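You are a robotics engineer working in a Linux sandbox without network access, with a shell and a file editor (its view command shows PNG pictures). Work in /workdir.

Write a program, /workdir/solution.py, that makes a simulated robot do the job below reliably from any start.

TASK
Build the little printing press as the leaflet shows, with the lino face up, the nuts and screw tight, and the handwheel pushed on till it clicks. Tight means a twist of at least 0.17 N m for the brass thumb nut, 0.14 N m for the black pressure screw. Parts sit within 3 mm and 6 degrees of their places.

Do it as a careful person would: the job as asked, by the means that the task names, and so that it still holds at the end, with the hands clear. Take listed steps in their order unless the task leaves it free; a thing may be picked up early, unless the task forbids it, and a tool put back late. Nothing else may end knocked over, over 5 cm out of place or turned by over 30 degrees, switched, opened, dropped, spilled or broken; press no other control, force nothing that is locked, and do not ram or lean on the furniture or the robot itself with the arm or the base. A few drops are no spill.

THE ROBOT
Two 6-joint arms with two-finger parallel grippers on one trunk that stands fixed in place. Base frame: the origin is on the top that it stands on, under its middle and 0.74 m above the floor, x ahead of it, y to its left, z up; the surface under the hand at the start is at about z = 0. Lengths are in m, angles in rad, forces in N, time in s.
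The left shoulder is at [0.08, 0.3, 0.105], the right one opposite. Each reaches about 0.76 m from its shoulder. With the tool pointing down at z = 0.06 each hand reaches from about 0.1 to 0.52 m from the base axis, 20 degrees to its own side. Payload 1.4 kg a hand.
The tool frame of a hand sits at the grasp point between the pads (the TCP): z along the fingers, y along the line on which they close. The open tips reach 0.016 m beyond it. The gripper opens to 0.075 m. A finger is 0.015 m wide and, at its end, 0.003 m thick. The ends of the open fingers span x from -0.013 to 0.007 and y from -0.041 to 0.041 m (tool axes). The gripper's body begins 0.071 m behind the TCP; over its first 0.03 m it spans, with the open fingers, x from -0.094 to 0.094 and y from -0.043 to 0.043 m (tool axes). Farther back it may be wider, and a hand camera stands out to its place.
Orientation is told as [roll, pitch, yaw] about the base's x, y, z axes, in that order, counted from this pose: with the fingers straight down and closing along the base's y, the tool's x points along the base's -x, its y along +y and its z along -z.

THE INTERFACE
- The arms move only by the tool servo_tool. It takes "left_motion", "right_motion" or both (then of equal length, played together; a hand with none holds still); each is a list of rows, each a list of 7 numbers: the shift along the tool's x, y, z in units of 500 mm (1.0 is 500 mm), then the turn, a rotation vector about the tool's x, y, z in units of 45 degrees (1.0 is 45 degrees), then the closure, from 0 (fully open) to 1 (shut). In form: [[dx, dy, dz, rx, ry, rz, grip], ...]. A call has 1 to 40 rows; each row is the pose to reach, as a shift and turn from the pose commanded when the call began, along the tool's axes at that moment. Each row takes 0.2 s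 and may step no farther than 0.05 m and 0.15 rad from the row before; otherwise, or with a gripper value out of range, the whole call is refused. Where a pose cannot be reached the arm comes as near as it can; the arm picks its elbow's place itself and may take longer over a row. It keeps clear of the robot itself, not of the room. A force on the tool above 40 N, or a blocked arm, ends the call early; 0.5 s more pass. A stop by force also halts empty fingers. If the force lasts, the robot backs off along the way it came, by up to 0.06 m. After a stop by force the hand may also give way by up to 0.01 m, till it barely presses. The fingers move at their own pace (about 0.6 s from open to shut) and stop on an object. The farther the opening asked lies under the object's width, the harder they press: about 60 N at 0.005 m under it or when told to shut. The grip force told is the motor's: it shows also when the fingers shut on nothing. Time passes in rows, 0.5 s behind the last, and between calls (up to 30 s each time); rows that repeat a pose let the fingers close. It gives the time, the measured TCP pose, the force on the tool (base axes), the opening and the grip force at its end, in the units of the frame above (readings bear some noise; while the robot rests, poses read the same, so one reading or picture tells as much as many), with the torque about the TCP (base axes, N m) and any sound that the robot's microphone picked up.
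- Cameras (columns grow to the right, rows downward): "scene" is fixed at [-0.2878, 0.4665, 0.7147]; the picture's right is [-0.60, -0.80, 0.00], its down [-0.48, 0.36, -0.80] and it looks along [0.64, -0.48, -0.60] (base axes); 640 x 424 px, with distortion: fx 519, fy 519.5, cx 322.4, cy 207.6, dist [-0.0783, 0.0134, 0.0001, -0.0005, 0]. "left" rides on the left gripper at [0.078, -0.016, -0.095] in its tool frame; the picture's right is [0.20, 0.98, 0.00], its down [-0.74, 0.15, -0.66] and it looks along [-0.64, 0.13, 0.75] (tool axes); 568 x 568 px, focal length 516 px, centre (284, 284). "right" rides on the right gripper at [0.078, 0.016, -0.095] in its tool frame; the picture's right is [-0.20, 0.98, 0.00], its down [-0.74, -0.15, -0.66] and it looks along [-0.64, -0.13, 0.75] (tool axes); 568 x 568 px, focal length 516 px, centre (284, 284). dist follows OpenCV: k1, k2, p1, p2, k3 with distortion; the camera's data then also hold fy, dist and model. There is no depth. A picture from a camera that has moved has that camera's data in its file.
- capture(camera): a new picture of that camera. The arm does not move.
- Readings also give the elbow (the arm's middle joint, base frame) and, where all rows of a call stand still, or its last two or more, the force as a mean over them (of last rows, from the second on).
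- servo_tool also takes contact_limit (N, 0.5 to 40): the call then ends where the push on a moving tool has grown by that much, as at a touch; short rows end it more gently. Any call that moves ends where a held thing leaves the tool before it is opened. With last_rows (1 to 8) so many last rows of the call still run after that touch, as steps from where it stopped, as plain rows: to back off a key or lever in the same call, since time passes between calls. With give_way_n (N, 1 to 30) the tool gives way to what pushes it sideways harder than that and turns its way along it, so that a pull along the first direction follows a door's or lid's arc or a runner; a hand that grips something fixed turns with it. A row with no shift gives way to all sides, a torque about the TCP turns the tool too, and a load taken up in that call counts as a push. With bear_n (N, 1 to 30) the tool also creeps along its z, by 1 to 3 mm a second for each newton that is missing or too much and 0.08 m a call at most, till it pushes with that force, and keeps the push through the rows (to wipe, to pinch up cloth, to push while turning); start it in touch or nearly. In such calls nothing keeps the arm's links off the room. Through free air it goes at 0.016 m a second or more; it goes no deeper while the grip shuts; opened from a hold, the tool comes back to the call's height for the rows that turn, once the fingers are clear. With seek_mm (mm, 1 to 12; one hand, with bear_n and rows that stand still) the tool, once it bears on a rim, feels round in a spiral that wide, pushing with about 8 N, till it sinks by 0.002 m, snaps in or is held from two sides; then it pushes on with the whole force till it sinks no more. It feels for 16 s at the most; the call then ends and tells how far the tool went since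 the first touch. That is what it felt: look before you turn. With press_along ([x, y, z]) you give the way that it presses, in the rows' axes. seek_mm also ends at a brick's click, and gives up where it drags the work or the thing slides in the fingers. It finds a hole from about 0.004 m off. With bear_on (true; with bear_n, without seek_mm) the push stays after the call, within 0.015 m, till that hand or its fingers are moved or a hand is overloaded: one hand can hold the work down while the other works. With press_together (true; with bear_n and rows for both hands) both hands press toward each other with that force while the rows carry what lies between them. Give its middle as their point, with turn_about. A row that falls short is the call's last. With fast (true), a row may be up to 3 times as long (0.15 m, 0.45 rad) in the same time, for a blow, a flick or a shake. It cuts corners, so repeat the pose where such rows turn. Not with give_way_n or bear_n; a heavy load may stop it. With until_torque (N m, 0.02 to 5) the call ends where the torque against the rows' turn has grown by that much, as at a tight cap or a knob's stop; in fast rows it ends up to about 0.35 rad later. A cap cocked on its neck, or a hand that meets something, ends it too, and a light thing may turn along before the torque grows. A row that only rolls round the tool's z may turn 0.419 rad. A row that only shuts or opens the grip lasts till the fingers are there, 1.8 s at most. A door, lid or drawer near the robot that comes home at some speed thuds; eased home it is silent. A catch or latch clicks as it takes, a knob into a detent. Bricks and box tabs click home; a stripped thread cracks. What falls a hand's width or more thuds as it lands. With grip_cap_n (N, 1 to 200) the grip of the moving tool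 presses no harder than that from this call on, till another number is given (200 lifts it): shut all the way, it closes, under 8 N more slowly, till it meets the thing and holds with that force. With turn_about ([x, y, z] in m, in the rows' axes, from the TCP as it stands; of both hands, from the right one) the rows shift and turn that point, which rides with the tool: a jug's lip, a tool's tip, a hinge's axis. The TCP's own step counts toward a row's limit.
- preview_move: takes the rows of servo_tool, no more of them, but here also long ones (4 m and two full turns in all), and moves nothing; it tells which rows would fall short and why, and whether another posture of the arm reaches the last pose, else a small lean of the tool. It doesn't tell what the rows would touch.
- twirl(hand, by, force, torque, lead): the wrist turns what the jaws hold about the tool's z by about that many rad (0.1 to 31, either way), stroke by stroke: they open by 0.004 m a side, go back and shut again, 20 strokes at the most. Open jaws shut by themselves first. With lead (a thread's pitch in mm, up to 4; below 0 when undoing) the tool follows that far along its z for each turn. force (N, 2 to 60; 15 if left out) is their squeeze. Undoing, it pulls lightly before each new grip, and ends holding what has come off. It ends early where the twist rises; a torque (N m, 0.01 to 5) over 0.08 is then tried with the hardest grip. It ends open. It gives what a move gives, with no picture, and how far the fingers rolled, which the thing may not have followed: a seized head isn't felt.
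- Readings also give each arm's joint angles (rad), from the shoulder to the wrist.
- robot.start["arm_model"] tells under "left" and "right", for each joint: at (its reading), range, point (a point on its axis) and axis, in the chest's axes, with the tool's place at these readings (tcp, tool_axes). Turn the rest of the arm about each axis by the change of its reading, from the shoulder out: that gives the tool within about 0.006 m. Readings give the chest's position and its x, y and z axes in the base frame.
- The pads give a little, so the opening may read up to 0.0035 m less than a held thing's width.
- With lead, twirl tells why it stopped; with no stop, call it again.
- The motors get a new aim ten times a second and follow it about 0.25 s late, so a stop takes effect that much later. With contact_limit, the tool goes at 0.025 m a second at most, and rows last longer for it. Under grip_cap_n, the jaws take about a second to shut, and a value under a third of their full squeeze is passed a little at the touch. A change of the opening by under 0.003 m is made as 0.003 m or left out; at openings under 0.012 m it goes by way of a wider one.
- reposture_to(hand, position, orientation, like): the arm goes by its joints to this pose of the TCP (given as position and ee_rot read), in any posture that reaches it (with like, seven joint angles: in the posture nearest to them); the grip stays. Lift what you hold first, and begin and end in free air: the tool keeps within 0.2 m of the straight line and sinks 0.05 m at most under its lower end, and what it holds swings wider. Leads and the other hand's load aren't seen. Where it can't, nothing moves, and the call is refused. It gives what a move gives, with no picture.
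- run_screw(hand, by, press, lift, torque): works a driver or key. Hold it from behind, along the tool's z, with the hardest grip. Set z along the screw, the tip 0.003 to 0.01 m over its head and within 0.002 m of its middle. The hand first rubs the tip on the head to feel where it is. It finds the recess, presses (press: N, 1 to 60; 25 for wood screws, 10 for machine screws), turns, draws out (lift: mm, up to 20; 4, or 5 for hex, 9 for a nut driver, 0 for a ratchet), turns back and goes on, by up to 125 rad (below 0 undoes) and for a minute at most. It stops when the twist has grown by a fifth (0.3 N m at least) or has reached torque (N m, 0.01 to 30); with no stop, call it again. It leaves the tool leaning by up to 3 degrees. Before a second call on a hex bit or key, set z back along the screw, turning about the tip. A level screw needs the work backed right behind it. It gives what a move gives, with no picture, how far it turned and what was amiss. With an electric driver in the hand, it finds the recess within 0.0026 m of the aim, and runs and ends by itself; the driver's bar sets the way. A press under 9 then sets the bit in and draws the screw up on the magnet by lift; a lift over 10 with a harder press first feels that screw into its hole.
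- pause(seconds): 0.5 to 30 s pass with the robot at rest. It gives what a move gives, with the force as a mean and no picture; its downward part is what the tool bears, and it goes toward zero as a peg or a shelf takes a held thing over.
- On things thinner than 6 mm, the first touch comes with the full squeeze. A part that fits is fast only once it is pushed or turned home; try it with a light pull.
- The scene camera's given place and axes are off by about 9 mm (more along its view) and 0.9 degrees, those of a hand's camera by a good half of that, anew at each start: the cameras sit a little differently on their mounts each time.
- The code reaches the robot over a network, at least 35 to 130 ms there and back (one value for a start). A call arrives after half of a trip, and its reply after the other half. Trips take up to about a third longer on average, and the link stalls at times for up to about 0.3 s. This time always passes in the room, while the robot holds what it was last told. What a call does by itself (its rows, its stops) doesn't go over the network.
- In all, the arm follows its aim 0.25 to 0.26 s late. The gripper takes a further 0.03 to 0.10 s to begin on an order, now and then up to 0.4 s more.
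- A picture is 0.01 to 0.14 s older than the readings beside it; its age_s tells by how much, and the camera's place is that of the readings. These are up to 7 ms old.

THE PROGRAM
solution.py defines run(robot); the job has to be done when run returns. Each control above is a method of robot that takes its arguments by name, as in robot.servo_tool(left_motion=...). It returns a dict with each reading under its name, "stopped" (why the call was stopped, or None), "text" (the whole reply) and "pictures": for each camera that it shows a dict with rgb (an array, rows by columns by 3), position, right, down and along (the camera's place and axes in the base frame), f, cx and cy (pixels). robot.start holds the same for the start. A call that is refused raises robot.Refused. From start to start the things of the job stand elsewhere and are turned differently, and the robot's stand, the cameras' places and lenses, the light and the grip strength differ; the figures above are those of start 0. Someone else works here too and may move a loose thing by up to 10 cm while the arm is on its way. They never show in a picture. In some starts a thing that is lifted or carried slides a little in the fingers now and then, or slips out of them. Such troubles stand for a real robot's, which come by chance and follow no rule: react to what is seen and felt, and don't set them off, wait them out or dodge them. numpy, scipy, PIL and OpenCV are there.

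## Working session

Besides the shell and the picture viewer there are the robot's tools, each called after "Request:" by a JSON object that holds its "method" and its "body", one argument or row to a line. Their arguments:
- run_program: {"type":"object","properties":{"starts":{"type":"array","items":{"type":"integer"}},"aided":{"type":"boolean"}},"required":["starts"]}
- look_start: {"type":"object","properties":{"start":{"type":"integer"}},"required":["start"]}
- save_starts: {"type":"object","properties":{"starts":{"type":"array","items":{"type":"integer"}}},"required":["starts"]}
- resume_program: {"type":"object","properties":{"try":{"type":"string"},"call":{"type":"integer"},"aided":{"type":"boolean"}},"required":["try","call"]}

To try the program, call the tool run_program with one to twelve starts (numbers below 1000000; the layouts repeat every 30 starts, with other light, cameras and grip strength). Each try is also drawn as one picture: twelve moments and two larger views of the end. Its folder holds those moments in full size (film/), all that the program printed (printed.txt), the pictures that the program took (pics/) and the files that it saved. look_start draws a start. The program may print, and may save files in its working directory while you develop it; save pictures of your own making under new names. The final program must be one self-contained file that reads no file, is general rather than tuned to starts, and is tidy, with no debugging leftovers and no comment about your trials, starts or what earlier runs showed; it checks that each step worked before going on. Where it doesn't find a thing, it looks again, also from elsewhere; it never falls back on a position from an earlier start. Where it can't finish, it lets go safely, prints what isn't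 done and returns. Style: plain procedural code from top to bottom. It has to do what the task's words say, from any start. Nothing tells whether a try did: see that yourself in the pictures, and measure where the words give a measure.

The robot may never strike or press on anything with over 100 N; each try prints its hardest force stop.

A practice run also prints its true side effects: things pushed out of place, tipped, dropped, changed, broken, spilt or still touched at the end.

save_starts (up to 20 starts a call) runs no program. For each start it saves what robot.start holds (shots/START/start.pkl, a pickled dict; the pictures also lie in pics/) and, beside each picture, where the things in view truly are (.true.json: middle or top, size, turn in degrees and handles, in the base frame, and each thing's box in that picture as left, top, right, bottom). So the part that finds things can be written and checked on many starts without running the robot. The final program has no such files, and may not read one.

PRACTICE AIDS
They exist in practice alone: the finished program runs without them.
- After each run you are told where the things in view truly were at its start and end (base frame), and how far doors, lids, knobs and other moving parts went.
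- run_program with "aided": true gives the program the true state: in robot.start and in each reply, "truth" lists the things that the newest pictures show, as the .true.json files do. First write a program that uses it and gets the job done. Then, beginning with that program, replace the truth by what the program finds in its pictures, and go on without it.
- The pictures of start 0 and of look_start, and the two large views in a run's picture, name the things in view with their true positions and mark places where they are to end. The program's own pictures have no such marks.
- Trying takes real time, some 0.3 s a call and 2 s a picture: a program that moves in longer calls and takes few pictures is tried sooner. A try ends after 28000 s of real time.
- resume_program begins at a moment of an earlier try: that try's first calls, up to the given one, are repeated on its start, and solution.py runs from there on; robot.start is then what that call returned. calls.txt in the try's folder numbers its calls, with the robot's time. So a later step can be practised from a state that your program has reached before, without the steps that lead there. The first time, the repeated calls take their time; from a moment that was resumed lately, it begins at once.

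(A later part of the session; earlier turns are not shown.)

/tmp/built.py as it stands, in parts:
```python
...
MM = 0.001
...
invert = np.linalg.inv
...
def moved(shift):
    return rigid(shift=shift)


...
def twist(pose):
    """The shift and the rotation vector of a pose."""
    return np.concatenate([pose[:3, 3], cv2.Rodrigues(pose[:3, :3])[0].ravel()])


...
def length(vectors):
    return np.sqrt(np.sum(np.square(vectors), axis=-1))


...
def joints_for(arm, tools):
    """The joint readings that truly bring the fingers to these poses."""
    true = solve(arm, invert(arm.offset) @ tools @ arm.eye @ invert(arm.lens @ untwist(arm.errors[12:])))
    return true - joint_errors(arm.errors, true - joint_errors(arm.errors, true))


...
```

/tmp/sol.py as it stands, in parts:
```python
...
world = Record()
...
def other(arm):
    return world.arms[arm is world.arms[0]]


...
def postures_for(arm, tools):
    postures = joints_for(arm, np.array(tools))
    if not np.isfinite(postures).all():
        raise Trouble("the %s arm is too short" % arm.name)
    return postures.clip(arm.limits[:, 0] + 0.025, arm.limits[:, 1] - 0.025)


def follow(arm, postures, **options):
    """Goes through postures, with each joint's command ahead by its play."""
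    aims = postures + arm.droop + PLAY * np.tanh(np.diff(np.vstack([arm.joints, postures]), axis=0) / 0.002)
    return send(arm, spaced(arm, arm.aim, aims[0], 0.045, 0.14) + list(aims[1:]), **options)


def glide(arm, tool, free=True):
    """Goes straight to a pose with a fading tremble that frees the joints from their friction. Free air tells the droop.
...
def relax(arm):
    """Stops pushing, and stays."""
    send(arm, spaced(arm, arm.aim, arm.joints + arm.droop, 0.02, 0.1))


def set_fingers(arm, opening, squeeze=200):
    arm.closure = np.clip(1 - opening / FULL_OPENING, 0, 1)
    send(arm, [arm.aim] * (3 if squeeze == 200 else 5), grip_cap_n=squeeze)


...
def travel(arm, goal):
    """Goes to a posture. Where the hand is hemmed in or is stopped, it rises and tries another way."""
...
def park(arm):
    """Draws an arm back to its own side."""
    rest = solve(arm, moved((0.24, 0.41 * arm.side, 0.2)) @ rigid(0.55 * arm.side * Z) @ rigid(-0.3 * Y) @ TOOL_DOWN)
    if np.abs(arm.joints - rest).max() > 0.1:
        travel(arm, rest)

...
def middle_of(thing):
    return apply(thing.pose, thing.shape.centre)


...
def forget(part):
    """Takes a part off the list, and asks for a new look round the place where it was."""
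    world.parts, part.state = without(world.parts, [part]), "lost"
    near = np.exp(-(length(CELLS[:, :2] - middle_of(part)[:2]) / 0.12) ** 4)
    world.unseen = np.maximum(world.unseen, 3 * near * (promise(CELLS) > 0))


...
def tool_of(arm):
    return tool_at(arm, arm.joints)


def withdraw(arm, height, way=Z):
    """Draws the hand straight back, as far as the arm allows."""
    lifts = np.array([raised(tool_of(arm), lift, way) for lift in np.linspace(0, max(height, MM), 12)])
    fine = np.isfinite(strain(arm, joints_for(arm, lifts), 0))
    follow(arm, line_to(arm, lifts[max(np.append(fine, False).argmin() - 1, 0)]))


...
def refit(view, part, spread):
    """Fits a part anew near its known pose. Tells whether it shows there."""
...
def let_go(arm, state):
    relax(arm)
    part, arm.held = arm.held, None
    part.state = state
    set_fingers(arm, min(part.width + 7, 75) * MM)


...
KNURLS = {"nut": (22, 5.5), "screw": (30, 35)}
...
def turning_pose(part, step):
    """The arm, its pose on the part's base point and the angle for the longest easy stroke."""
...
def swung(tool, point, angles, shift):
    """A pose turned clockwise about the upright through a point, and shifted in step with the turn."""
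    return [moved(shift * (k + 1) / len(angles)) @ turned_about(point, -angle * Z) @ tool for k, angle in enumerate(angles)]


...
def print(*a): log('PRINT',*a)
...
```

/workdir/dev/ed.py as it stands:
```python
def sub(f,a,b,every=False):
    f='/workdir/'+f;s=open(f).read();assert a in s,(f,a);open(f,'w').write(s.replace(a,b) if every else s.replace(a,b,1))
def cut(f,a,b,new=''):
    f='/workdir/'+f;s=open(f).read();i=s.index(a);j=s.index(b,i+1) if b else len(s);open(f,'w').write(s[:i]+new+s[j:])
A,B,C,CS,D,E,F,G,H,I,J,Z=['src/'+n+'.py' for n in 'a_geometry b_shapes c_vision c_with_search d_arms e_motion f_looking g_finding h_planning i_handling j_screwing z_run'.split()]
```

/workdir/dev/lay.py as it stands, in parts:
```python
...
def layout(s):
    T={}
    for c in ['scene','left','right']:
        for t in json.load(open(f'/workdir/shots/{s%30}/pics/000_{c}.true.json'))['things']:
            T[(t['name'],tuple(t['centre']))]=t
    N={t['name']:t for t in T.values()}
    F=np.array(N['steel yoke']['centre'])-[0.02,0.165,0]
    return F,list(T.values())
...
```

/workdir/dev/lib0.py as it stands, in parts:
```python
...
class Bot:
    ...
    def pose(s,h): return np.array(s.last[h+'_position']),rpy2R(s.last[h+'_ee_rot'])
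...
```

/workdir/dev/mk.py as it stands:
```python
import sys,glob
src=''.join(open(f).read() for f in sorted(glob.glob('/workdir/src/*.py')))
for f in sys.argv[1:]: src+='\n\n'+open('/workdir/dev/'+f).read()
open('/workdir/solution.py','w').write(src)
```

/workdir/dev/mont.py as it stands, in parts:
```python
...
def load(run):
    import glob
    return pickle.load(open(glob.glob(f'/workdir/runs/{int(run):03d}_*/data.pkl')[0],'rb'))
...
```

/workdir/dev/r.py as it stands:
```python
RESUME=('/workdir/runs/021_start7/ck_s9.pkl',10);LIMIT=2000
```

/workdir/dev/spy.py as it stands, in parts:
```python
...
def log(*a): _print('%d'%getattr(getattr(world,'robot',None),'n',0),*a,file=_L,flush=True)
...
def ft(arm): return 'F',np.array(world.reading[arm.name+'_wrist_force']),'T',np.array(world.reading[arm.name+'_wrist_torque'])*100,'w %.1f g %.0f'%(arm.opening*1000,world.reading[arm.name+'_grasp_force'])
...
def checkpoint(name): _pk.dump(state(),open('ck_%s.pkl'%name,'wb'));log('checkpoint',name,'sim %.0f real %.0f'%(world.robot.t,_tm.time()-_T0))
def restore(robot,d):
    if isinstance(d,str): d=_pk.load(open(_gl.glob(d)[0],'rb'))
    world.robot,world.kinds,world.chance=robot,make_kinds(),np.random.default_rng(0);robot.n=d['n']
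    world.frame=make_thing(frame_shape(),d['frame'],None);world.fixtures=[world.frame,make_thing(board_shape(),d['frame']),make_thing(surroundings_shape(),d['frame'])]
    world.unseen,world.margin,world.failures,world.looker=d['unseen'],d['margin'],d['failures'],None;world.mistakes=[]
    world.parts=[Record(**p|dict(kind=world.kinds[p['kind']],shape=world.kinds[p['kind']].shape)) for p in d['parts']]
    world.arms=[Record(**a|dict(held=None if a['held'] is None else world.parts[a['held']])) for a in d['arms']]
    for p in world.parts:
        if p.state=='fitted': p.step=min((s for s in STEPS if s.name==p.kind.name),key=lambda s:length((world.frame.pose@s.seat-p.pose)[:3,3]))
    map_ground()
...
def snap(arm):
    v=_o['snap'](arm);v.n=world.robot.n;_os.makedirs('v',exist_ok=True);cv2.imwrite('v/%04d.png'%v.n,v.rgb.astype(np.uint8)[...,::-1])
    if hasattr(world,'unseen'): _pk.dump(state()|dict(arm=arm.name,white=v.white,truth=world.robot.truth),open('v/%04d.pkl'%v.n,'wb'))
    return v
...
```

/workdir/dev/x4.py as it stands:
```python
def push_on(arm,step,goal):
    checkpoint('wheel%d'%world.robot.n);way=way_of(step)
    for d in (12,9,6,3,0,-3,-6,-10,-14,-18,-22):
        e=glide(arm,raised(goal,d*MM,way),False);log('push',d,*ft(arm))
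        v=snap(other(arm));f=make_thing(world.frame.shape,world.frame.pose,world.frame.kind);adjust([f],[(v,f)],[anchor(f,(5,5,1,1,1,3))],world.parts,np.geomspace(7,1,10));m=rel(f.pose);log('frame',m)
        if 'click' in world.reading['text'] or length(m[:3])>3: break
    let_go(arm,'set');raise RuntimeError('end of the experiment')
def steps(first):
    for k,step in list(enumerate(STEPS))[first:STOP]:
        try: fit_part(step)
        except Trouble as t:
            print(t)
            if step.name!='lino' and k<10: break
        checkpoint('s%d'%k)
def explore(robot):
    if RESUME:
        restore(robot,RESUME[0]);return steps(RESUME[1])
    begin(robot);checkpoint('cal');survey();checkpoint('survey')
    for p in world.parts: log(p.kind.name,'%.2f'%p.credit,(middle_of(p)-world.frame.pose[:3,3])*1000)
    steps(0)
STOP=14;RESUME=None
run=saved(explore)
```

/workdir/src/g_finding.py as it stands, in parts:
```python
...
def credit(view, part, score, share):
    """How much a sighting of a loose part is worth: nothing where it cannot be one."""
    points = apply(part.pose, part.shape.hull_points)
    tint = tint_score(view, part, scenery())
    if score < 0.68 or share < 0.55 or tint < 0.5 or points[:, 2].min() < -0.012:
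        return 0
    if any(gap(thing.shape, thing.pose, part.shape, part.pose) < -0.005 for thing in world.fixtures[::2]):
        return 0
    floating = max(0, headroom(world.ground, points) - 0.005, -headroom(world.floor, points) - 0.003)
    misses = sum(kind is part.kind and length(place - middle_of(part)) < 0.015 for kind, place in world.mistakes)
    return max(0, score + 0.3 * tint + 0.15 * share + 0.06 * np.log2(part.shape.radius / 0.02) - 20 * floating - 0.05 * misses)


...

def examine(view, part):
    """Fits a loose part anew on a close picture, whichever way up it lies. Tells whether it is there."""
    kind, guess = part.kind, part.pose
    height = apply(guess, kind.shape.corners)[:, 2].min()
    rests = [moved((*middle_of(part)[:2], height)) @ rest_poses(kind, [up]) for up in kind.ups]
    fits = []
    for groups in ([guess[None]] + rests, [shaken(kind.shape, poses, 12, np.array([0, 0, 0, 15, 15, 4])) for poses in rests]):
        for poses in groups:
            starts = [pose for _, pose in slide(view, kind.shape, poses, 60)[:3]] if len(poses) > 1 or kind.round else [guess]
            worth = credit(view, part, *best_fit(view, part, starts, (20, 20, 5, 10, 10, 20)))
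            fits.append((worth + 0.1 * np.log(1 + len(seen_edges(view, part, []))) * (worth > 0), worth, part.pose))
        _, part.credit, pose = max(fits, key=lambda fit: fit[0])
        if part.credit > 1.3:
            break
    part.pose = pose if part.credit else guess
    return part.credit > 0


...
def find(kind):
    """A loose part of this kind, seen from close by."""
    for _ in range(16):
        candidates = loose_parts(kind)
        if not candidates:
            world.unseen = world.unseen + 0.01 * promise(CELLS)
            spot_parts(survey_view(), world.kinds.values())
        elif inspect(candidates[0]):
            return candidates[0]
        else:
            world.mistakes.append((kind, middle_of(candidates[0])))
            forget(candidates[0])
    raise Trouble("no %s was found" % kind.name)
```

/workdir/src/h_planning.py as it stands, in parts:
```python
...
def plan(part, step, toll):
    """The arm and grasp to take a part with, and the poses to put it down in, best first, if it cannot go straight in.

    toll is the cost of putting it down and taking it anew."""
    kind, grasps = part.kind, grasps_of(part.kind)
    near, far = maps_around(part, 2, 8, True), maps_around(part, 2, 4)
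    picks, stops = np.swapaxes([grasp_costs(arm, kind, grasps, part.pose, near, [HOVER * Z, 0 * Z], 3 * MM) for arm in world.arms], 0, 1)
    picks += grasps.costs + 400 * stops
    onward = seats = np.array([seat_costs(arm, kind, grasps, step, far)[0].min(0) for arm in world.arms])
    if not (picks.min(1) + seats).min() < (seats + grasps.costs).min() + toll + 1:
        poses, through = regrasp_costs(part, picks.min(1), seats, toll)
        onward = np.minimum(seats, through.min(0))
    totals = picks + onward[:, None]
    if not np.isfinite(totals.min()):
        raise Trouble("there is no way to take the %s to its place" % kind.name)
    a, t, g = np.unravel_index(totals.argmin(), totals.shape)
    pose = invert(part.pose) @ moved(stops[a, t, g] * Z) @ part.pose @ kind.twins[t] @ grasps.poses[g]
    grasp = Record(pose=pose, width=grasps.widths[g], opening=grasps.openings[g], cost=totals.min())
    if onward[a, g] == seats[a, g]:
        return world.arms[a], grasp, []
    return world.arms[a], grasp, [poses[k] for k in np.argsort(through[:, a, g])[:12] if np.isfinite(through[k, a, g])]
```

```bash
cd /workdir; python dev/mk.py spy.py x4.py r.py; cd /tmp/w; grep -aE "bridge" log.txt | cut -c1-150 | head; cat /workdir/dev/why.py; cat /workdir/dev/p9.py
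```

```text
68 bridge 1.39 [-40.5 -49.6  32.5]
396 examine bridge 1.23 0.76/0.74/0.90 [-41.8 -35.5  25.8   0.6  -1.8  89.8]
396 PRINT there is no way to take the bridge to its place
398 examine bridge 1.23 0.75/0.72/0.91 [-39.  -31.2  24.9   1.3  -4.5  89.8]
398 PRINT there is no way to take the bridge to its place
400 examine bridge 1.44 0.93/0.80/0.99 [ -64.4   -3.9   21.5 -180.     0.1   -0.6]
400 PRINT there is no way to take the bridge to its place
402 examine bridge 1.36 0.85/0.97/0.92 [-66.    1.4  10.6   0.4  -1.2   0.2]
402 PRINT there is no way to take the bridge to its place
404 examine bridge 1.39 0.85/0.96/1.00 [ -67.2    1.5   21.6 -178.5   -1.9   -3.3]
from fake import *
G=build();globals().update(G);K=make_kinds();FR=make_kind('frame',frame_shape(),'green',[Z],[]);SUR=surroundings_shape()
for s in map(int,sys.argv[1].split(',')):
    st=pickle.load(open(f'/workdir/shots/{s}/start.pkl','rb'));world.arms=[make_arm(st,h) for h in('left','right')];take(st);F,P=true_things(s);world.failures=[]
    world.frame=make_thing(FR.shape,F,FR);world.fixtures=[world.frame,make_thing(BOARD,F),make_thing(SUR,F)];world.parts=[make_thing(K[p.kind.name].shape,p.pose,K[p.kind.name]) for p in P]
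    for step in STEPS:
        k=K[step.name];p=[p for p in world.parts if p.kind is k and p.state=='loose'][0]
        if k.name==sys.argv[2]:
            gr=grasps_of(k);near,far=maps_around(p,2,8,True),maps_around(p,2,4);o=[]
            for arm in world.arms:
                c,d=grasp_costs(arm,k,gr,p.pose,near,[HOVER*Z,0*Z],1);ok=np.isfinite(c)
                c2,d2=grasp_costs(arm,k,gr,base_pose(step)@step.seat,far,[way_of(step)*(step.gates[0]+.005),0*Z],1,True);ok2=np.isfinite(c2)
                sc=seat_costs(arm,k,gr,step,far)[0].min(0);sg=np.isfinite(sc)
                tb=np.isfinite(table_costs(arm,k,gr,table_poses(p)))
                o.append('%s pick reach %d stop %.1f n %d | seat reach %d stop %.1f n %d table %d'%(arm.name[0],ok.sum(),d[ok].min(initial=1)*1000,(ok&(d<=.003)).sum(),ok2.sum(),d2[ok2].min(initial=1)*1000,sg.sum(),tb[:,sg].sum()))
                if len(sys.argv)>3:
                    for g in np.nonzero(sg)[0]: print('    ',arm.name,gr.poses[g][:3,3]*1000,gr.poses[g][:3,2].round(2),gr.poses[g][:3,0].round(2),gr.widths[g],'%.1f'%sc[g],tb[:,g].sum())
            print(s,(middle_of(p)*1000).round(),*o,sep='  ',flush=True)
        p.state='fitted';p.step=step;p.pose=F@step.seat
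from fake import *
G=build();globals().update(G);K=make_kinds();FR=make_kind('frame',frame_shape(),'green',[Z],[]);SUR=surroundings_shape()
for s in map(int,sys.argv[1].split(',')):
    st=pickle.load(open(f'/workdir/shots/{s}/start.pkl','rb'));world.arms=[make_arm(st,h) for h in('left','right')];take(st);F,P=true_things(s);t0=time.time();world.failures=[]
    world.frame=make_thing(FR.shape,F,FR);world.fixtures=[world.frame,make_thing(BOARD,F),make_thing(SUR,F)];world.parts=[make_thing(K[p.kind.name].shape,p.pose,K[p.kind.name]) for p in P];o=[]
    for step in STEPS:
        k=K[step.name];p=[p for p in world.parts if p.kind is k and p.state=='loose'][0];w=''
        for it in range(5):
            try: arm,g,downs=plan(p,step,2.5+it)
            except Trouble: w+='NONE';break
            w+=arm.name[0].upper()
            if downs: p.pose=downs[0];continue
            one=Record(poses=g.pose[None],widths=[g.width],openings=[g.opening]);c,d=seat_costs(arm,k,one,step,maps_around(p,1,4));t=c[:,0].argmin();T=step.entry@k.twins[t]@g.pose
            w+='%.0f/%.0f/%.0f'%(g.cost,np.degrees(np.arccos(-T[2,2])),d[t,0]*1000)+'!'*int(g.width<12)
            if len(sys.argv)>2: print(k.name,w,'tcp',T[:3,3]*1000,'z',T[:3,2].round(2),'x',T[:3,0].round(2),g.width)
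            break
        p.state='fitted';p.step=step;p.pose=F@step.seat;o.append(w)
    print(s,(F[:2,3]*100).round(),*o,'%.0fs'%(time.time()-t0),flush=True)
```

Request:
{"method": "resume_program", "body": {
  "try": "021_start7",
  "call": 520,
  "aided": true
}}

```text
start 7: the program ran to its end; ended at 1873 s after 253 calls; force stops 0; side effects: left nut is still touched; picture: runs/022_start7/film.png
truly, at the start (base frame, m): bronze fork bearing middle [0.254, 0.158, 0.024], turned 93.0 degrees; black pressure block middle [0.38, 0.337, 0.014], turned 165.0 degrees; bronze fork bearing middle [0.2, 0.057, 0.024], turned 19.0 degrees; black pressure block middle [0.304, 0.07, 0.014], turned 124.0 degrees; steel roller middle [0.21, -0.237, 0.026], turned 156.0 degrees; press bed middle [0.34, 0.27, 0.021], turned -90.0 degrees; black rubber roller middle [0.3, -0.225, 0.026], turned 176.0 degrees; steel yoke middle [0.35, 0.135, 0.021], turned -90.0 degrees; green bridge plate middle [0.404, -0.148, 0.013], turned 8.0 degrees; brass thumb nut middle [0.455, -0.351, 0.013], turned -178.0 degrees; brass thumb nut middle [0.398, -0.389, 0.013], turned 95.0 degrees; black pressure screw middle [0.258, 0.2, 0.021], turned 98.0 degrees; red handwheel middle [0.276, -0.342, 0.034], turned -180.0 degrees; press frame middle [0.33, -0.03, 0.079], turned -90.0 degrees; blue postcard pack middle [0.612, -0.46, 0.011], turned -93.0 degrees; press parts board middle [0.31, -0.03, 0.015], turned -90.0 degrees
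truly, at the end (base frame, m): black pressure block middle [0.33, -0.071, 0.106], turned 90.0 degrees; bronze fork bearing middle [0.331, -0.071, 0.046], turned -90.0 degrees; steel roller middle [0.331, -0.042, 0.042], turned 167.0 degrees; press bed middle [0.333, -0.03, 0.061], turned -90.0 degrees; lino block middle [0.334, -0.03, 0.068], turned 90.0 degrees; black rubber roller middle [0.331, -0.03, 0.088], turned 0.0 degrees; steel yoke middle [0.33, -0.03, 0.119], turned -90.0 degrees; green bridge plate middle [0.33, -0.03, 0.135], turned 90.0 degrees; brass thumb nut middle [0.349, -0.071, 0.15], turned -161.0 degrees; brass thumb nut middle [0.312, 0.011, 0.145], turned 112.0 degrees; black pressure screw middle [0.258, 0.2, 0.021], turned 53.0 degrees; red handwheel middle [0.276, -0.342, 0.034], turned -180.0 degrees; press frame middle [0.33, -0.03, 0.079], turned -90.0 degrees; press parts board middle [0.31, -0.03, 0.015], turned -90.0 degrees; press leaflet middle [0.577, 0.002, 0.133], turned -91.0 degrees; blue relief ink can middle [0.512, 0.63, 0.027], turned -90.0 degrees
set_fingers
    send(arm, [arm.aim] * (3 if squeeze == 200 else 5), grip_cap_n=squeeze)
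    ~~~~^^^^^^^^^^^^^^^^^^^^^^^^^^^^^^^^^^^^^^^^^^^^^^^^^^^^^^^^^^^^^^^^^^^
  File "solution.py", line 860, in send
    take(world.robot.servo_tool(**{arm.name + "_motion": rows}, **options))
         ~~~~~~~~~~~~~~~~~~~~~~^^^^^^^^^^^^^^^^^^^^^^^^^^^^^^^^^^^^^^^^^^^
  File "solution.py", line 2081, in call
    assert _tm.time()-_T0<LIMIT,'time is up'
           ^^^^^^^^^^^^^^^^^^^^
AssertionError: time is up

real 952 s cpu 26 s calls 773
```

```bash
cd /workdir; W=170 dev/lg 022:7 520 800 "stroke|turning|seat|PRINT|STOP|SOUND|refit|checkp" | head -90
```

```text
526 refit True 0.98/1.00/0.96 [64.4 -364.7 -2 -1.9 4.3 3.5]
528 refit True 0.94/1.00/0.96 [64.5 -363.9 -1.5 -2.2 3.6 3.5]
570 seat nut True 0.71/1.00/0.98 [-17.9 41.2 138.2 0.2 -0.1 -0] 
570 turning left lean 30 span 127
575 refit True 0.80/1.00/0.94 [-21.2 41.3 138 -0.3 2.4 0]
578 stroke 0 False 2.22 h 6.2 [2.1 3.9 -0.8] F [-5.7 4.5 0] T [4 -6 10] w 20.7 g 14
582 refit True 0.79/1.00/0.93 [-21.3 40.9 137.3 -0.3 2.3 0]
585 stroke 0 False 2.22 h 5.4 [2.3 3.8 -1.1] F [-6.9 5.2 -0.5] T [-1 -13 6] w 20.7 g 15
589 refit True 0.82/1.00/0.93 [-21.5 40.9 136.9 -0.5 2.6 0]
592 stroke 0 False 2.22 h 5.1 [2.8 5 -0.9] F [-5 2.4 -0.7] T [5 -5 6] w 21.0 g 15
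596 refit True 0.78/1.00/0.93 [-21.9 40.9 136.9 -0.8 2.5 0]
599 stroke 0 False 2.22 h 5.0 [3.7 5.4 -1] F [-5.5 3.3 0] T [5 -2 7] w 21.3 g 14
603 refit True 0.82/1.00/0.94 [-21.6 40.6 136.3 -1.2 3.1 0]
606 stroke 0 False 2.22 h 4.4 [3.2 5.3 -1] F [-5.7 1.5 -0.1] T [9 2 10] w 21.0 g 15
610 refit True 0.84/1.00/0.93 [-21.7 40.5 136.4 -0.8 3 0]
613 stroke 0 False 2.22 h 4.5 [3.1 5.9 -0.9] F [-1.6 -0.3 -0.6] T [4 -1 6] w 20.7 g 14
617 refit True 0.82/1.00/0.93 [-21.8 40.6 135.9 -0.7 2.8 0]
620 stroke 0 False 2.22 h 4.0 [3.5 5.9 -1] F [-6.9 3.5 -0.1] T [1 -4 8] w 20.7 g 14
624 refit True 0.82/1.00/0.92 [-21.8 40.8 135.6 -0.7 2.7 0]
627 stroke 0 False 2.22 h 3.7 [3.5 5 -1.1] F [-6 2.6 -0.1] T [5 -5 8] w 20.7 g 15
631 refit True 0.86/1.00/0.92 [-21.8 40.5 135.4 -0.7 2.6 0]
634 stroke 0 False 2.22 h 3.5 [3.2 6.1 -1] F [-4.9 2.2 -0.2] T [5 -9 5] w 21.0 g 15
638 refit True 0.87/1.00/0.95 [-21.5 40.4 134.8 -0.5 2.1 0]
641 stroke 0 False 2.22 h 2.9 [3.1 5.5 -0.9] F [-6.2 2.4 0.4] T [5 -1 9] w 21.3 g 14
645 refit True 0.80/1.00/0.95 [-21.2 40.6 134.5 -0.8 2 0]
648 stroke 0 False 2.22 h 2.7 [2.7 5.3 -0.8] F [-6.7 4 -0.1] T [1 -7 7] w 21.0 g 15
652 refit True 0.90/1.00/0.96 [-21.2 40.7 134.3 -0.8 1.9 0]
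655 stroke 0 False 2.22 h 2.4 [3 5.5 -1] F [-7.6 2.9 -0.5] T [-3 -6 11] w 20.7 g 14
659 refit True 0.80/1.00/0.95 [-21.4 40.8 134 -0.8 2.1 0]
662 stroke 0 False 2.22 h 2.1 [2.9 4.8 -0.8] F [-6.2 2 -0.4] T [7 3 8] w 20.7 g 15
666 refit True 0.77/1.00/0.93 [-21.4 40.7 133.7 -0.8 2.2 0]
669 stroke 0 False 2.22 h 1.8 [3.1 5.8 -1.3] F [-4.6 2.6 0.2] T [6 2 3] w 20.7 g 15
673 refit True 0.82/1.00/0.92 [-21.5 40.5 133.2 -0.8 2.1 0]
676 stroke 0 False 2.22 h 1.3 [3.4 5.5 -0.9] F [-6.2 3.2 0.4] T [5 -4 6] w 21.0 g 15
680 refit True 0.77/1.00/0.93 [-21.4 40.5 132.7 -0.9 2 0]
683 stroke 0 False 2.23 h 0.8 [3.3 5.3 -1.1] F [-4.9 0.9 0.3] T [7 2 6] w 21.3 g 15
687 refit True 0.78/1.00/0.92 [-21.7 40.6 132.5 -0.6 2.2 0]
690 stroke 0 False 2.22 h 0.6 [3.4 5.5 -0.9] F [-5 3 0.6] T [6 0 6] w 21.0 g 15
694 refit True 0.83/1.00/0.92 [-21.8 40.5 132.2 -0.4 2.6 0]
697 STOPPED stopped in row 7 (left hand): the torque grew by the amount asked; the commanded pose is now the measured one
697 stroke 0 True 0.62 h 0.3 [-0.1 1.9 -0.5] F [-1.8 3.6 0.4] T [-7 -1 -7] w 20.7 g 15
701 refit True 0.77/1.00/0.94 [-21.4 40.7 131.7 -0.6 2.6 0]
704 STOPPED stopped in row 5 (left hand): the torque grew by the amount asked; the commanded pose is now the measured one
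704 stroke 1 True 0.16 h -0.2 [1.2 1.2 -0.1] F [-1.5 3.7 -0.5] T [4 6 -7] w 20.4 g 39
708 refit True 0.83/1.00/0.93 [-21.2 40.8 131.4 -0.2 2.6 -0]
711 STOPPED stopped in row 5 (left hand): the torque grew by the amount asked; the commanded pose is now the measured one
711 stroke 2 True 0.19 h -0.5 [0.8 0.6 -0.5] F [-1.2 2.1 0.6] T [0 2 -6] w 20.4 g 38
716 seat nut True 0.80/1.00/0.95 [-18.1 40.9 132.4 -0 -0.1 -0] 
716 checkpoint s10 sim 1729 real 1819
722 refit True 0.92/1.00/0.95 [123.2 -325.5 -1.3 0.5 3.3 -13.4]
724 refit True 0.92/1.00/0.96 [122.1 -325.8 -1.1 -0.5 3.2 -13.4]
746 seat nut True 0.72/1.00/0.72 [19.3 -40.7 137.9 0.2 0 -0] 
746 turning right lean 25 span 135
750 refit True 0.79/1.00/0.96 [18.9 -46.5 138.8 -1.4 -0.8 -0]
753 stroke 0 False 2.34 h 6.9 [-2.4 4.8 -0.3] F [-1.9 -2.1 0.2] T [-6 11 12] w 20.7 g 15
757 refit True 0.85/1.00/0.96 [18.9 -46.6 138.3 -1.5 -0.9 -0]
760 stroke 0 False 2.34 h 6.4 [-3.8 6 -0.5] F [-3.2 -3.7 0.4] T [0 6 13] w 21.0 g 15
764 refit True 0.85/1.00/0.96 [18.9 -46.3 137.8 -1.5 -0.6 -0]
767 stroke 0 False 2.35 h 5.9 [-3.7 6 0.1] F [-2.7 -3.9 0.5] T [-1 10 12] w 20.7 g 15
771 refit True 0.87/1.00/0.96 [18.7 -46.9 137.7 -1.7 -0.4 -0]
```

```bash
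cd /workdir/dev; cat tr.py; python - <<'EOF'
import pickle,numpy as np
L=pickle.load(open('/workdir/runs/022_start7/calls.pkl','rb'))
for i,(n,kw,r) in enumerate(L):
    k=i+521
    if 'truth' in r and k in(575,582,589,680,687,694,701,708,716,750):
        print(k,[(t['name'][:9],t.get('middle'),t.get('turn_deg',t.get('turned'))) for t in r['truth'] if 'nut' in t['name'] or 'frame' in t['name']])
print([t for t in L[716-521][2]['truth'] if 'nut' in t['name']])
print(L[711-521][2]['text'])
EOF
```

```text
# python tr.py RUN:START name lo hi [offset]  true pose of parts over calls
import sys,pickle,glob,numpy as np
L=pickle.load(open(glob.glob('/workdir/runs/%s*/calls.pkl'%sys.argv[1].replace(':','_start'))[0],'rb'));last=None;off=int(sys.argv[5]) if len(sys.argv)>5 else 0
for i in range(int(sys.argv[3]),min(int(sys.argv[4]),len(L)+off)+1):
    T=[(*(np.array(t['centre'])*1000).round(1).tolist(),t['yaw'],t['tilt']) for t in L[i-1-off][2].get('truth') or [] if sys.argv[2] in t['name'] and t['centre'][2]>float(sys.argv[6] if len(sys.argv)>6 else 0.1)]
    if T and T!=last: print(i,*[' '.join('%g'%v for v in t)+';' for t in T],end=' | ');last=T
print()
575 [('brass thu', None, None), ('brass thu', None, None), ('press fra', None, None)]
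582 [('brass thu', None, None), ('brass thu', None, None), ('press fra', None, None)]
589 [('brass thu', None, None), ('brass thu', None, None), ('press fra', None, None)]
680 [('brass thu', None, None), ('brass thu', None, None), ('press fra', None, None)]
687 [('brass thu', None, None), ('brass thu', None, None), ('press fra', None, None)]
694 [('brass thu', None, None), ('brass thu', None, None), ('press fra', None, None)]
701 [('brass thu', None, None), ('brass thu', None, None), ('press fra', None, None)]
708 [('brass thu', None, None), ('brass thu', None, None), ('press fra', None, None)]
716 [('brass thu', None, None), ('brass thu', None, None), ('press fra', None, None)]
750 [('brass thu', None, None), ('brass thu', None, None), ('press fra', None, None)]
[{'name': 'brass thumb nut', 'centre': [0.455, -0.351, 0.013], 'size': [0.022, 0.022, 0.014], 'yaw': -178.0, 'tilt': 0, 'foot_top_z': [0.006, 0.02]}, {'name': 'brass thumb nut', 'centre': [0.312, 0.011, 0.145], 'size': [0.022, 0.022, 0.014], 'yaw': 112.0, 'tilt': 0, 'foot_top_z': [0.138, 0.152]}]
time: 1723.7
left_position: [0.3115, 0.0158, 0.1598]
left_ee_rot: [-0.023, -0.499, 0.092]
left_wrist_force: [-1.2, 2.1, 0.6]
left_wrist_torque: [0.0, 0.02, -0.06]
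left_gripper_width: 0.0204
left_grasp_force: 38.2
left_joint angles: [0.934, 0.239, 0.0, 1.428, 1.18, 1.981, 0.96]
left_elbow: [0.1089, 0.2342, 0.3621]
right_position: [0.237, -0.4099, 0.2001]
right_ee_rot: [-0.005, -0.3, -0.553]
right_wrist_force: [0.4, 0.2, 0.6]
right_wrist_torque: [-0.02, -0.01, -0.04]
right_gripper_width: 0.0294
right_grasp_force: 0.1
right_joint angles: [-0.552, -0.3, 0.0, 1.768, 1.375, 1.576, 0.0]
right_elbow: [0.01, -0.2689, 0.357]
left joints allow a turn about the tool's z of: [3.142, -1.047]
chest position: [-0.0001, 0.0, 0.1051]
chest axes: [[1.0, 0.0, 0.0], [0.0, 1.0, 0.0], [0.0, 0.0, 1.0]]
stopped in row 5 (left hand): the torque grew by the amount asked; the commanded pose is now the measured one
```

```bash
cd /workdir/dev; python tr.py 022:7 nut 560 773 520; python tr.py 022:7 frame 521 773 520 0;  python tr.py 022:7 bridge 521 773 520 0; cat fake.py | head -120
```

```text
560 310 11 162 120 1; | 561 313 13 159 120 3; | 562 310 11 162 120 1; | 565 312 11 151 120 0; | 578 312 11 151 -7 0; | 585 312 11 150 -129 0; | 592 312 11 150 107 0; | 599 312 11 150 -20 0; | 606 312 11 149 -147 0; | 613 312 11 149 85 0; | 620 312 11 149 -38 0; | 627 312 11 148 -161 0; | 634 312 11 148 74 0; | 641 312 11 147 -53 0; | 648 312 11 147 179 0; | 655 312 11 147 52 0; | 662 312 11 146 -69 0; | 669 312 11 146 170 0; | 676 312 11 146 45 0; | 683 312 11 145 -82 0; | 690 312 11 145 150 0; | 697 312 11 145 117 0; | 704 312 11 145 113 0; | 711 312 11 145 112 0; | 729 350 -69 174 -119 2; 312 11 145 112 0; | 730 350 -71 173 -119 3; 312 11 145 112 0; | 735 347 -72 173 -119 2; 312 11 145 112 0; | 738 348 -72 164 -119 2; 312 11 145 112 0; | 741 349 -71 151 -119 0; 312 11 145 112 0; | 753 349 -71 151 107 0; 312 11 145 112 0; | 760 349 -71 150 -26 0; 312 11 145 112 0; |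 767 349 -71 150 -161 0; 312 11 145 112 0; | 
521 330 -30 79 -90 0; | 
521 330 -30 135 90 0; | 
# kinematic stand-in for the simulator, with a plain renderer
from dv import *
from lay import layout
NAMES={'bronze fork bearing':'bearing','black pressure block':'block','steel roller':'steel roller','black rubber roller':'rubber roller','press bed':'bed','lino block':'lino','steel yoke':'yoke','green bridge plate':'bridge','brass thumb nut':'nut','black pressure screw':'screw','red handwheel':'handwheel'}
G=build('a','b','c','d');globals().update(G)
KINDS=make_kinds();KINDS['frame']=make_kind('frame',frame_shape(),'green',[Z],[]);BOARD=board_shape()
def truth_pose(t):
    k=KINDS[NAMES[t['name']]];y=np.radians(t['yaw']);R=rigid(Z*(y+PI/2));n=k.name
    if n in('steel roller','rubber roller','handwheel'): R=np.eye(4)
    elif t['tilt']>3: R=R@rigid(X*np.radians(t['tilt']))
    if n=='bearing' and t['tilt']>60 and t['centre'][2]>0.0175-0.006*(t['centre'][0]<0.16): R=rigid(Z*y)@rigid(Y*PI/2)
    P=moved(t['centre'])@R@moved(-k.shape.centre)
    return k,P
def true_things(s):
    F,T=layout(s);F=moved([F[0],F[1],0.006]);P=[]
    for t in T:
        if t['name'] in NAMES:
            k,pose=truth_pose(t)
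            if not any(p.kind is k and length(p.pose[:3,3]-pose[:3,3])<0.005 for p in P): P.append(Record(kind=k,shape=k.shape,pose=pose))
    for n,at in dict(block=(.12,.07,0),lino=(-.2,.15,-.006),screw=(.1,.25,0),bearing=(-.2,.08,-.006),bridge=(.085,-.1,0),nut=(.05,-.34,0)).items():
        k=KINDS[n]
        if sum(p.kind is k for p in P)<1+(n in('block','bearing','nut')): P.append(Record(kind=k,shape=k.shape,pose=F@moved(at)@resting(k.shape,k.ups[0])))
    k=KINDS['rubber roller']
    if not any(p.kind is k for p in P): P.append(Record(kind=k,shape=k.shape,pose=F@moved((-.03,-.195,.02))))
    return F,P
COL=dict(green=(20,70,45),steel=(150,145,135),bronze=(130,80,35),brass=(170,140,50),black=(18,18,20),red=(150,25,20),wood=(190,155,105),print=(150,140,125),grey=(105,105,102))
def render(cam,things,f=516.4):
    uv=np.stack(np.meshgrid(np.arange(568.),np.arange(568.)),-1);D=np.dstack([(uv-283.5)/f,np.ones((568,568))]).astype(np.float32)
    W=D@cam[:3,:3].T;zb=np.where(W[...,2]<-1e-3,-cam[2,3]/np.minimum(W[...,2],-1e-3),9);im=np.zeros((568,568,3))+(175,140,95)
    for t in things:
        rel=invert(cam)@t.pose;back=invert(rel);ends=list(t.shape.first)+[None]
        for i,sol in enumerate(t.shape.solids):
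            p=apply(rel,sol)
            if p[:,2].max()<0.01: continue
            u=p[:,:2]/np.maximum(p[:,2:],0.005)*f+283.5;a=np.floor(u.min(0)).clip(0,568).astype(int);b=np.ceil(u.max(0)+1).clip(0,568).astype(int)
            if (b<=a).any(): continue
            sl=np.s_[a[1]:b[1],a[0]:b[0]];pl=t.shape.planes[ends[i]:ends[i+1]].astype(np.float32);n=pl[:,:3]@back[:3,:3].astype(np.float32)
            s=D[sl]@n.T;s[np.abs(s)<1e-9]=1e-9;m=-(pl[:,:3]@back[:3,3]+pl[:,3]).astype(np.float32)/s;e=np.where(s<0,m,0);k=e.argmax(2);e=e.max(2);hit=(e<np.where(s>0,m,9).min(2))&(e<zb[sl])&(e>0.005)
            tint=t.shape.tint[np.abs((t.shape.skin[:,:3]@pl[:,:3].T+pl[:,3]).max(1)).argmin()]
            sh=0.7+0.42*(pl[:,:3]@t.pose[:3,:3].T)@unit(np.array([-.5,.35,.8]));zb[sl][hit]=e[hit];im[sl][hit]=sh[k[hit],None]*COL[tint]
    return (cv2.GaussianBlur(im,(0,0),0.8)+np.random.normal(0,1.5,im.shape)).clip(0,255).astype(np.uint8)
class Fake:
    fake=True
    class Refused(Exception): pass
    def __init__(s,n,blind=False):
        rng=s.rng=np.random.default_rng(n);st=pickle.load(open(f'/workdir/shots/{n%30}/start.pkl','rb'));s.A={};s.blind=blind;s.rows=0;s.calls=-2;s.pics=0;s.warned=set()
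        F,s.parts=true_things(n);s.fix=[Record(shape=KINDS['frame'].shape,pose=F,kind=KINDS['frame']),Record(shape=BOARD,pose=F,kind=Record(name='board'))];s.F=F;s.seats=[]
        for h in('left','right'):
            a=s.A[h]=make_arm(st,h);a.joints=solve(a,read_pose(st,h));a.cmd=links(a,a.joints+rng.normal(0,.003,6))[-1];a.opening=0.075
            a.errors=rng.normal(size=18)*([.03]*6+[.03]*6+[.003,.003,.005]+[.004]*3);a.eye=a.lens@untwist(a.errors[12:]);a.force=np.zeros(3)
        s.start={**st,**s.read(),'pictures':{h:s.capture(h)['pictures'][h] for h in s.A}}
    def read(s,text='',stopped=None):
        r=dict(text=text,stopped=stopped)
        for h,a in s.A.items():
            P=links(a,a.joints)[-1];L=P@TOOL_DOWN
            r.update({h+'_position':P[:3,3].round(4),h+'_ee_rot':np.round([np.arctan2(L[2,1],L[2,2]),-np.arcsin(L[2,0]),np.arctan2(L[1,0],L[0,0])],3),h+'_gripper_width':a.opening,h+'_wrist_force':a.force,h+'_wrist_torque':np.zeros(3),h+'_grasp_force':0})
        return r
    def capture(s,camera):
        a=s.A[camera];s.pics+=1;s.calls+=1;C=links(a,a.joints)[-1]@a.lens
        hands=[Record(shape=fingers_shape(round(b.opening*1000)) if b is a else hand_shape(b.side,5*round(b.opening*200)),pose=tool_at(b,b.joints)) for b in s.A.values()]
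        s.last=render(camera_at(a,a.joints),s.fix+s.parts+hands)
        return dict(pictures={camera:dict(rgb=s.last,position=C[:3,3],right=C[:3,0],down=C[:3,1],along=C[:3,2],f=516.4,cx=284.,cy=284.)})
    def pause(s,seconds): return s.read()
    def watch(s,a):
        T=tool_at(a,a.joints)
        for t in s.fix+s.parts:
            if t is a.held: continue
            for nm,sh,P in [('hand',hand_shape(a.side,5*int(np.ceil(a.opening*200))),T)]+([(a.held.kind.name,a.held.shape,a.held.pose)] if a.held else []):
                g=gap(t.shape,t.pose,sh,P,0.001)
                if g<-0.002 and (nm,t.kind.name) not in s.warned: s.warned.add((nm,t.kind.name));print('  !! %d %s %s hits %s by %.1f'%(s.calls,a.name,nm,t.kind.name,-g*1000))
    def fingers(s,a,want):
        T=tool_at(a,a.joints)
        if a.held and want>a.opening+0.001:
            p,a.held=a.held,None;a.opening=want
            for kind,seat in s.seats:
                if kind==p.kind.name:
                    for tw in p.kind.twins:
                        d=invert(s.F@seat)@p.pose@tw;e=apply(d,p.shape.centre)-p.shape.centre;ax=Y if kind=='handwheel' else Z
                        if length(np.cross(e,ax))<0.003+0.003*(kind=='lino') and abs(e@ax)<0.06 and (angle_between(d[:3,:3]@p.kind.axis,p.kind.axis) if p.kind.round else length(twist(d)[3:]))<0.16: p.pose=s.F@seat;return
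            up=max([u for v in p.kind.ups for u in(v,-v)],key=lambda u:(p.pose[:3,:3]@u)[2]) if not p.kind.round else min([p.kind.axis,-p.kind.axis,unit(p.pose[2,:3]-p.kind.axis*(p.pose[2,:3]@p.kind.axis))],key=lambda u:-(p.pose[:3,:3]@u)[2])
            c=apply(p.pose,p.shape.centre);w=p.pose[:3,:3]@up;p.pose=turned_about(c,unit(np.cross(w,Z))*angle_between(w,Z))@p.pose
            l=c-s.F[:3,3];dz=(0.006 if -.17<l[0]<.13 and abs(l[1])<.38 else 0)-apply(p.pose,p.shape.corners)[:,2].min();p.pose=moved(dz*Z)@p.pose;print('  (put %s down, drop %.0f)'%(p.kind.name,-dz*1000));return
        if a.held: return
        if want<a.opening:
            for p in s.parts:
                q=apply(invert(T)@p.pose,np.vstack([p.shape.hull_points,p.shape.skin[:,:3]]));q=q[(q[:,0]<0.008)&(q[:,0]>-0.006-0.9*(0.016-q[:,2]))&(q[:,2]<0.016)&(q[:,2]>-0.035)&(abs(q[:,1])<a.opening/2+0.001)]
                if len(q) and np.ptp(q[:,1])>want:
                    a.opening=np.ptp(q[:,1]);a.held=p;p.grasp=moved(-Y*(q[:,1].max()+q[:,1].min())/2)@invert(T)@p.pose;p.pose=T@p.grasp;return
        a.opening=want
    def servo_tool(s,left_motion=None,right_motion=None,**kw):
        a=s.A['left' if left_motion else 'right'];rows=np.array(left_motion or right_motion);assert 0<len(rows)<=40 and np.isfinite(rows).all();s.rows+=len(rows);s.calls+=1
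        P=[a.cmd]+[a.cmd@untwist(r[:6]*([.5]*3+[PI/4]*3)) for r in rows];text=''
        for u,v in zip(P,P[1:]):
            d=twist(invert(u)@v)
            if length(d[:3])>0.05 or length(d[3:])>0.15: raise s.Refused('step %s'%d)
        for k,(r,T) in enumerate(zip(rows,P[1:])):
            q=solve(a,T)
            if not ((q>a.limits[:,0]-[0,0,.4,0,.3,0])&(q<a.limits[:,1]+[0,0,0,0,.3,0])).all(): print('  !! out of reach',q);text='out of reach';break
            a.cmd=T;pl=np.array([4.2,9,8,8,6,6])*1e-3;a.joints=(q+0.3*(a.joints.clip(q-pl,q+pl)-q) if (np.abs(q-a.joints)<5*pl).all() else a.joints.clip(q-pl,q+pl))+s.rng.normal(0,0.0004,6)
            if a.held:
                a.held.pose=tool_at(a,a.joints)@a.held.grasp
                for kind,seat in s.seats:
                    ax=-Y if kind=='handwheel' else Z;e=apply(a.held.pose,a.held.shape.centre)-apply(s.F@seat,a.held.shape.centre)
                    if kind==a.held.kind.name and length(np.cross(e,ax))<0.004 and -0.05<e@ax<0:
                        a.joints=solve(a,moved(-ax*(e@ax))@T);a.held.pose=tool_at(a,a.joints)@a.held.grasp
            s.fingers(a,0.075*(1-r[6]))
            if k%2==0: s.watch(a)
        return s.read(text)
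if __name__=='__main__':
    import subprocess
    src=''.join(open(f).read() for f in sorted(glob.glob('/workdir/src/*.py')))+''.join('\n\n'+open('/workdir/dev/'+f).read() for f in sys.argv[2:])
    open('/tmp/sol.py','w').write(src)
    for n in sys.argv[1].split(','):
        g={'__name__':'sol'};exec(compile(src,'/tmp/sol.py','exec'),g);r=Fake(int(n));r.seats=[(t.name,t.entry) for t in g['STEPS']];print('== start',n);g['run'](r);print('rows',r.rows,'pictures',r.pics)
```

```bash
cd /workdir/dev; cat lay.py | head -20; python - <<'EOF'
from lay import layout
import numpy as np
for s in range(30):
    F,T=layout(s)
    b=[t for t in T if 'bridge' in t['name']]
    print(s,F[:2],[( (np.array(t['centre'])-[F[0],F[1],0]).round(3).tolist(),t['yaw'],t['tilt']) for t in b][:1],end='\n')
EOF
grep -aE "^(6[0-9]|7[0-9]) " /tmp/w/log.txt | cut -c1-100 | head -20
```

```text
import json,numpy as np,cv2
def layout(s):
    T={}
    for c in ['scene','left','right']:
        for t in json.load(open(f'/workdir/shots/{s%30}/pics/000_{c}.true.json'))['things']:
            T[(t['name'],tuple(t['centre']))]=t
    N={t['name']:t for t in T.values()}
    F=np.array(N['steel yoke']['centre'])-[0.02,0.165,0]
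    return F,list(T.values())
if __name__=='__main__':
    ims=[]
    for s in range(30):
        F,T=layout(s)
        im=np.full((230,470,3),255,np.uint8)
        px=lambda p:(int(235-p[1]*400),int(222-p[0]*400))
        def rect(c,sx,sy,yaw,col,th=1):
            a=np.radians(yaw);R=np.array([[np.cos(a),-np.sin(a)],[np.sin(a),np.cos(a)]])
            P=[px(np.array(c[:2])+R@[i*sx/2,j*sy/2]) for i,j in((1,1),(1,-1),(-1,-1),(-1,1))]
            cv2.fillPoly(im,[np.array(P)],col) if th<0 else cv2.polylines(im,[np.array(P)],True,col,1)
        rect(F-[0.02,0,0],0.3,0.76,0,(200,200,200));rect(F,0.17,0.112,0,(0,100,0))
0 [ 0.38 -0.13] [([0.077, -0.268, 0.013], -171.0, 0)]
1 [ 0.33 -0.03] [([0.169, -0.284, 0.011], 160.0, 4)]
2 [ 0.38 -0.03] [([0.052, -0.239, 0.021], 90.0, 9)]
3 [ 0.38 -0.08] [([0.081, -0.224, 0.023], 165.0, 0)]
4 [ 0.33 -0.03] [([0.111, -0.162, 0.018], 95.0, 15)]
5 [ 0.38 -0.13] [([0.04, -0.171, 0.021], 89.0, 18)]
6 [ 0.33 -0.08] [([0.058, -0.209, 0.023], -49.0, 0)]
7 [ 0.33 -0.03] [([0.074, -0.118, 0.013], 8.0, 0)]
8 [ 0.38 -0.08] [([0.104, -0.228, 0.02], 40.0, 14)]
9 [0.33 0.02] [([0.074, -0.127, 0.019], 113.0, 6)]
10 [ 0.33 -0.13] [([0.136, -0.245, 0.015], 151.0, 9)]
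11 [ 0.38 -0.13] [([0.054, -0.18, 0.023], 61.0, 0)]
12 [ 0.38 -0.03] []
13 [ 0.38 -0.13] [([0.107, -0.24, 0.019], -117.0, 13)]
14 [ 0.33 -0.08] [([0.058, -0.158, 0.022], 168.0, 15)]
15 [ 0.38 -0.13] [([0.137, -0.24, 0.016], -179.0, 9)]
16 [ 0.38 -0.03] [([0.146, -0.213, 0.012], 13.0, 5)]
17 [0.38 0.02] [([0.05, -0.145, 0.019], -1.0, 13)]
18 [0.38 0.02] [([0.041, -0.167, 0.021], -90.0, 19)]
19 [ 0.38 -0.03] [([0.156, -0.281, 0.011], -44.0, 4)]
20 [ 0.38 -0.13] [([0.049, -0.278, 0.018], -76.0, 5)]
21 [ 0.38 -0.08] [([0.087, -0.202, 0.023], -69.0, 0)]
22 [ 0.33 -0.08] [([0.111, -0.268, 0.013], 12.0, 0)]
23 [0.38 0.07] [([0.039, -0.228, 0.021], 112.0, 18)]
24 [ 0.38 -0.03] [([0.092, -0.176, 0.022], -179.0, 21)]
25 [0.38 0.07] [([0.15, -0.298, 0.012], -29.0, 4)]
26 [ 0.38 -0.13] [([0.172, -0.269, 0.011], 30.0, 3)]
27 [ 0.38 -0.13] [([0.157, -0.233, 0.011], 58.0, 4)]
28 [ 0.33 -0.08] [([0.046, -0.177, 0.023], -73.0, 14)]
29 [ 0.38 -0.03] [([0.107, -0.239, 0.019], 156.0, 12)]
68 checkpoint survey sim 0 real 40
68 yoke 1.50 [ 20.7 164.7  14.6]
68 screw 1.22 [-71.4 171.1  17.5]
68 bearing 1.26 [-103.6   89.3   17.1]
68 block 1.24 [130.3 137.8   6.3]
68 rubber roller 1.42 [ -29.6 -194.9   17.5]
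68 handwheel 1.33 [ -54.  -312.7   25.8]
68 bed 1.50 [ 10.5 300.7  14.6]
68 steel roller 1.44 [-120.2 -205.5   20.8]
68 bearing 1.39 [-166.5   11.3   17.5]
68 lino 1.47 [-123.1  325.6    6.9]
68 nut 1.18 [  80.5 -371.3   23. ]
68 nut 1.37 [   8.9 -351.1    9.4]
68 bridge 1.39 [-40.5 -49.6  32.5]
71 examine bearing 1.42 0.98/1.00/0.94 [-165.9   11.1    0.4    0.1   -0.3  141.1]
71 plan bearing right cost 3.5 w 18 [-13.3  -0.   35.5   0.  142.5  -0. ] 0
74 refit True 0.94/0.84/0.91 [-164.4   10.     0.9   -0.5   -0.3  140.4]
75   glide [ 0.9 -0.  -0.1]
76 refit True 0.83/1.00/0.91 [-165.6   11.2    0.    -0.     0.1  141. ]
77   press [0.1 0.2 0.3] F [0. 0. 0.]
```

```bash
cd /workdir/dev; python - <<'EOF'
from ed import *
sub(G,"part.shape, part.pose) < -0.005 for thing in world.fixtures[::2]","part.shape, part.pose) < -0.003 for thing in world.fixtures[::2]")
sub(G,"""            world.mistakes.append((kind, middle_of(candidates[0])))
            forget(candidates[0])
""","""            doubt(candidates[0])
""")
sub(G,'''def examine(view, part):''','''def doubt(part):
    """Forgets a part, and trusts later sightings in its place less."""
    world.mistakes.append((part.kind, middle_of(part)))
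    forget(part)


def examine(view, part):''')
sub(H,"""    if not np.isfinite(totals.min()):
""","""    if not np.isfinite(totals.min()):
        doubt(part)
""")
sub('dev/spy.py',"    if isinstance(d,str): d=","    global _T0;_T0=_tm.time()\n    if isinstance(d,str): d=")
sub('dev/x4.py',"let_go(arm,'set');raise RuntimeError('end of the experiment')","let_go(arm,'set');withdraw(arm,0.03,way);withdraw(arm,0.05);checkpoint('wheeled');strip('nut',1);strip('screw',0);raise RuntimeError('end of the experiment')")
sub('dev/x4.py',"def steps(first):",'''def strip(name,k):
    part=[p for p in world.parts if p.kind.name==name and p.state=='fitted'][k];step=part.step
    arm,grasp,span=turning_pose(part,step);width=KNURLS[name][0];park(other(arm));set_fingers(arm,(width+24)*MM)
    travel(arm,joints_for(arm,moved(part.pose[:3,3]+0.012*Z)@grasp));refit(snap(arm),part,(3,3,3,.3,.3,.3));point=part.pose[:3,3];glide(arm,moved(point)@grasp);set_fingers(arm,0,40)
    start=tool_of(arm)
    for i in range(30):
        follow(arm,postures_for(arm,swung(start,point,[0.025*(i+1)*(1+i/30)],0*Z)))
        t=min((t for t in world.robot.truth if name in t['name']),key=lambda t:length(t['centre']-point));f=[t['yaw'] for t in world.robot.truth if 'frame' in t['name']]
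        log('strip %.3f %.3f'%(0.025*(i+1)*(1+i/30),-twist(tool_of(arm)@invert(start))[5]),t['yaw'],f,*ft(arm))
        if 'crack' in world.reading['text']: break
    relax(arm);set_fingers(arm,(width+24)*MM);withdraw(arm,0.04)
def steps(first):''')
EOF
cd ..; echo "RESUME=('/workdir/runs/022_start7/ck_s10.pkl',11);LIMIT=4000" > dev/r.py; python dev/mk.py spy.py x4.py r.py; grep -n "" runs/022_start7/calls.txt | sed -n '715,717p'
```

```text
715:715 1728.7 s servo_tool
716:716 1728.8 s capture
717:717 1733.2 s servo_tool
```

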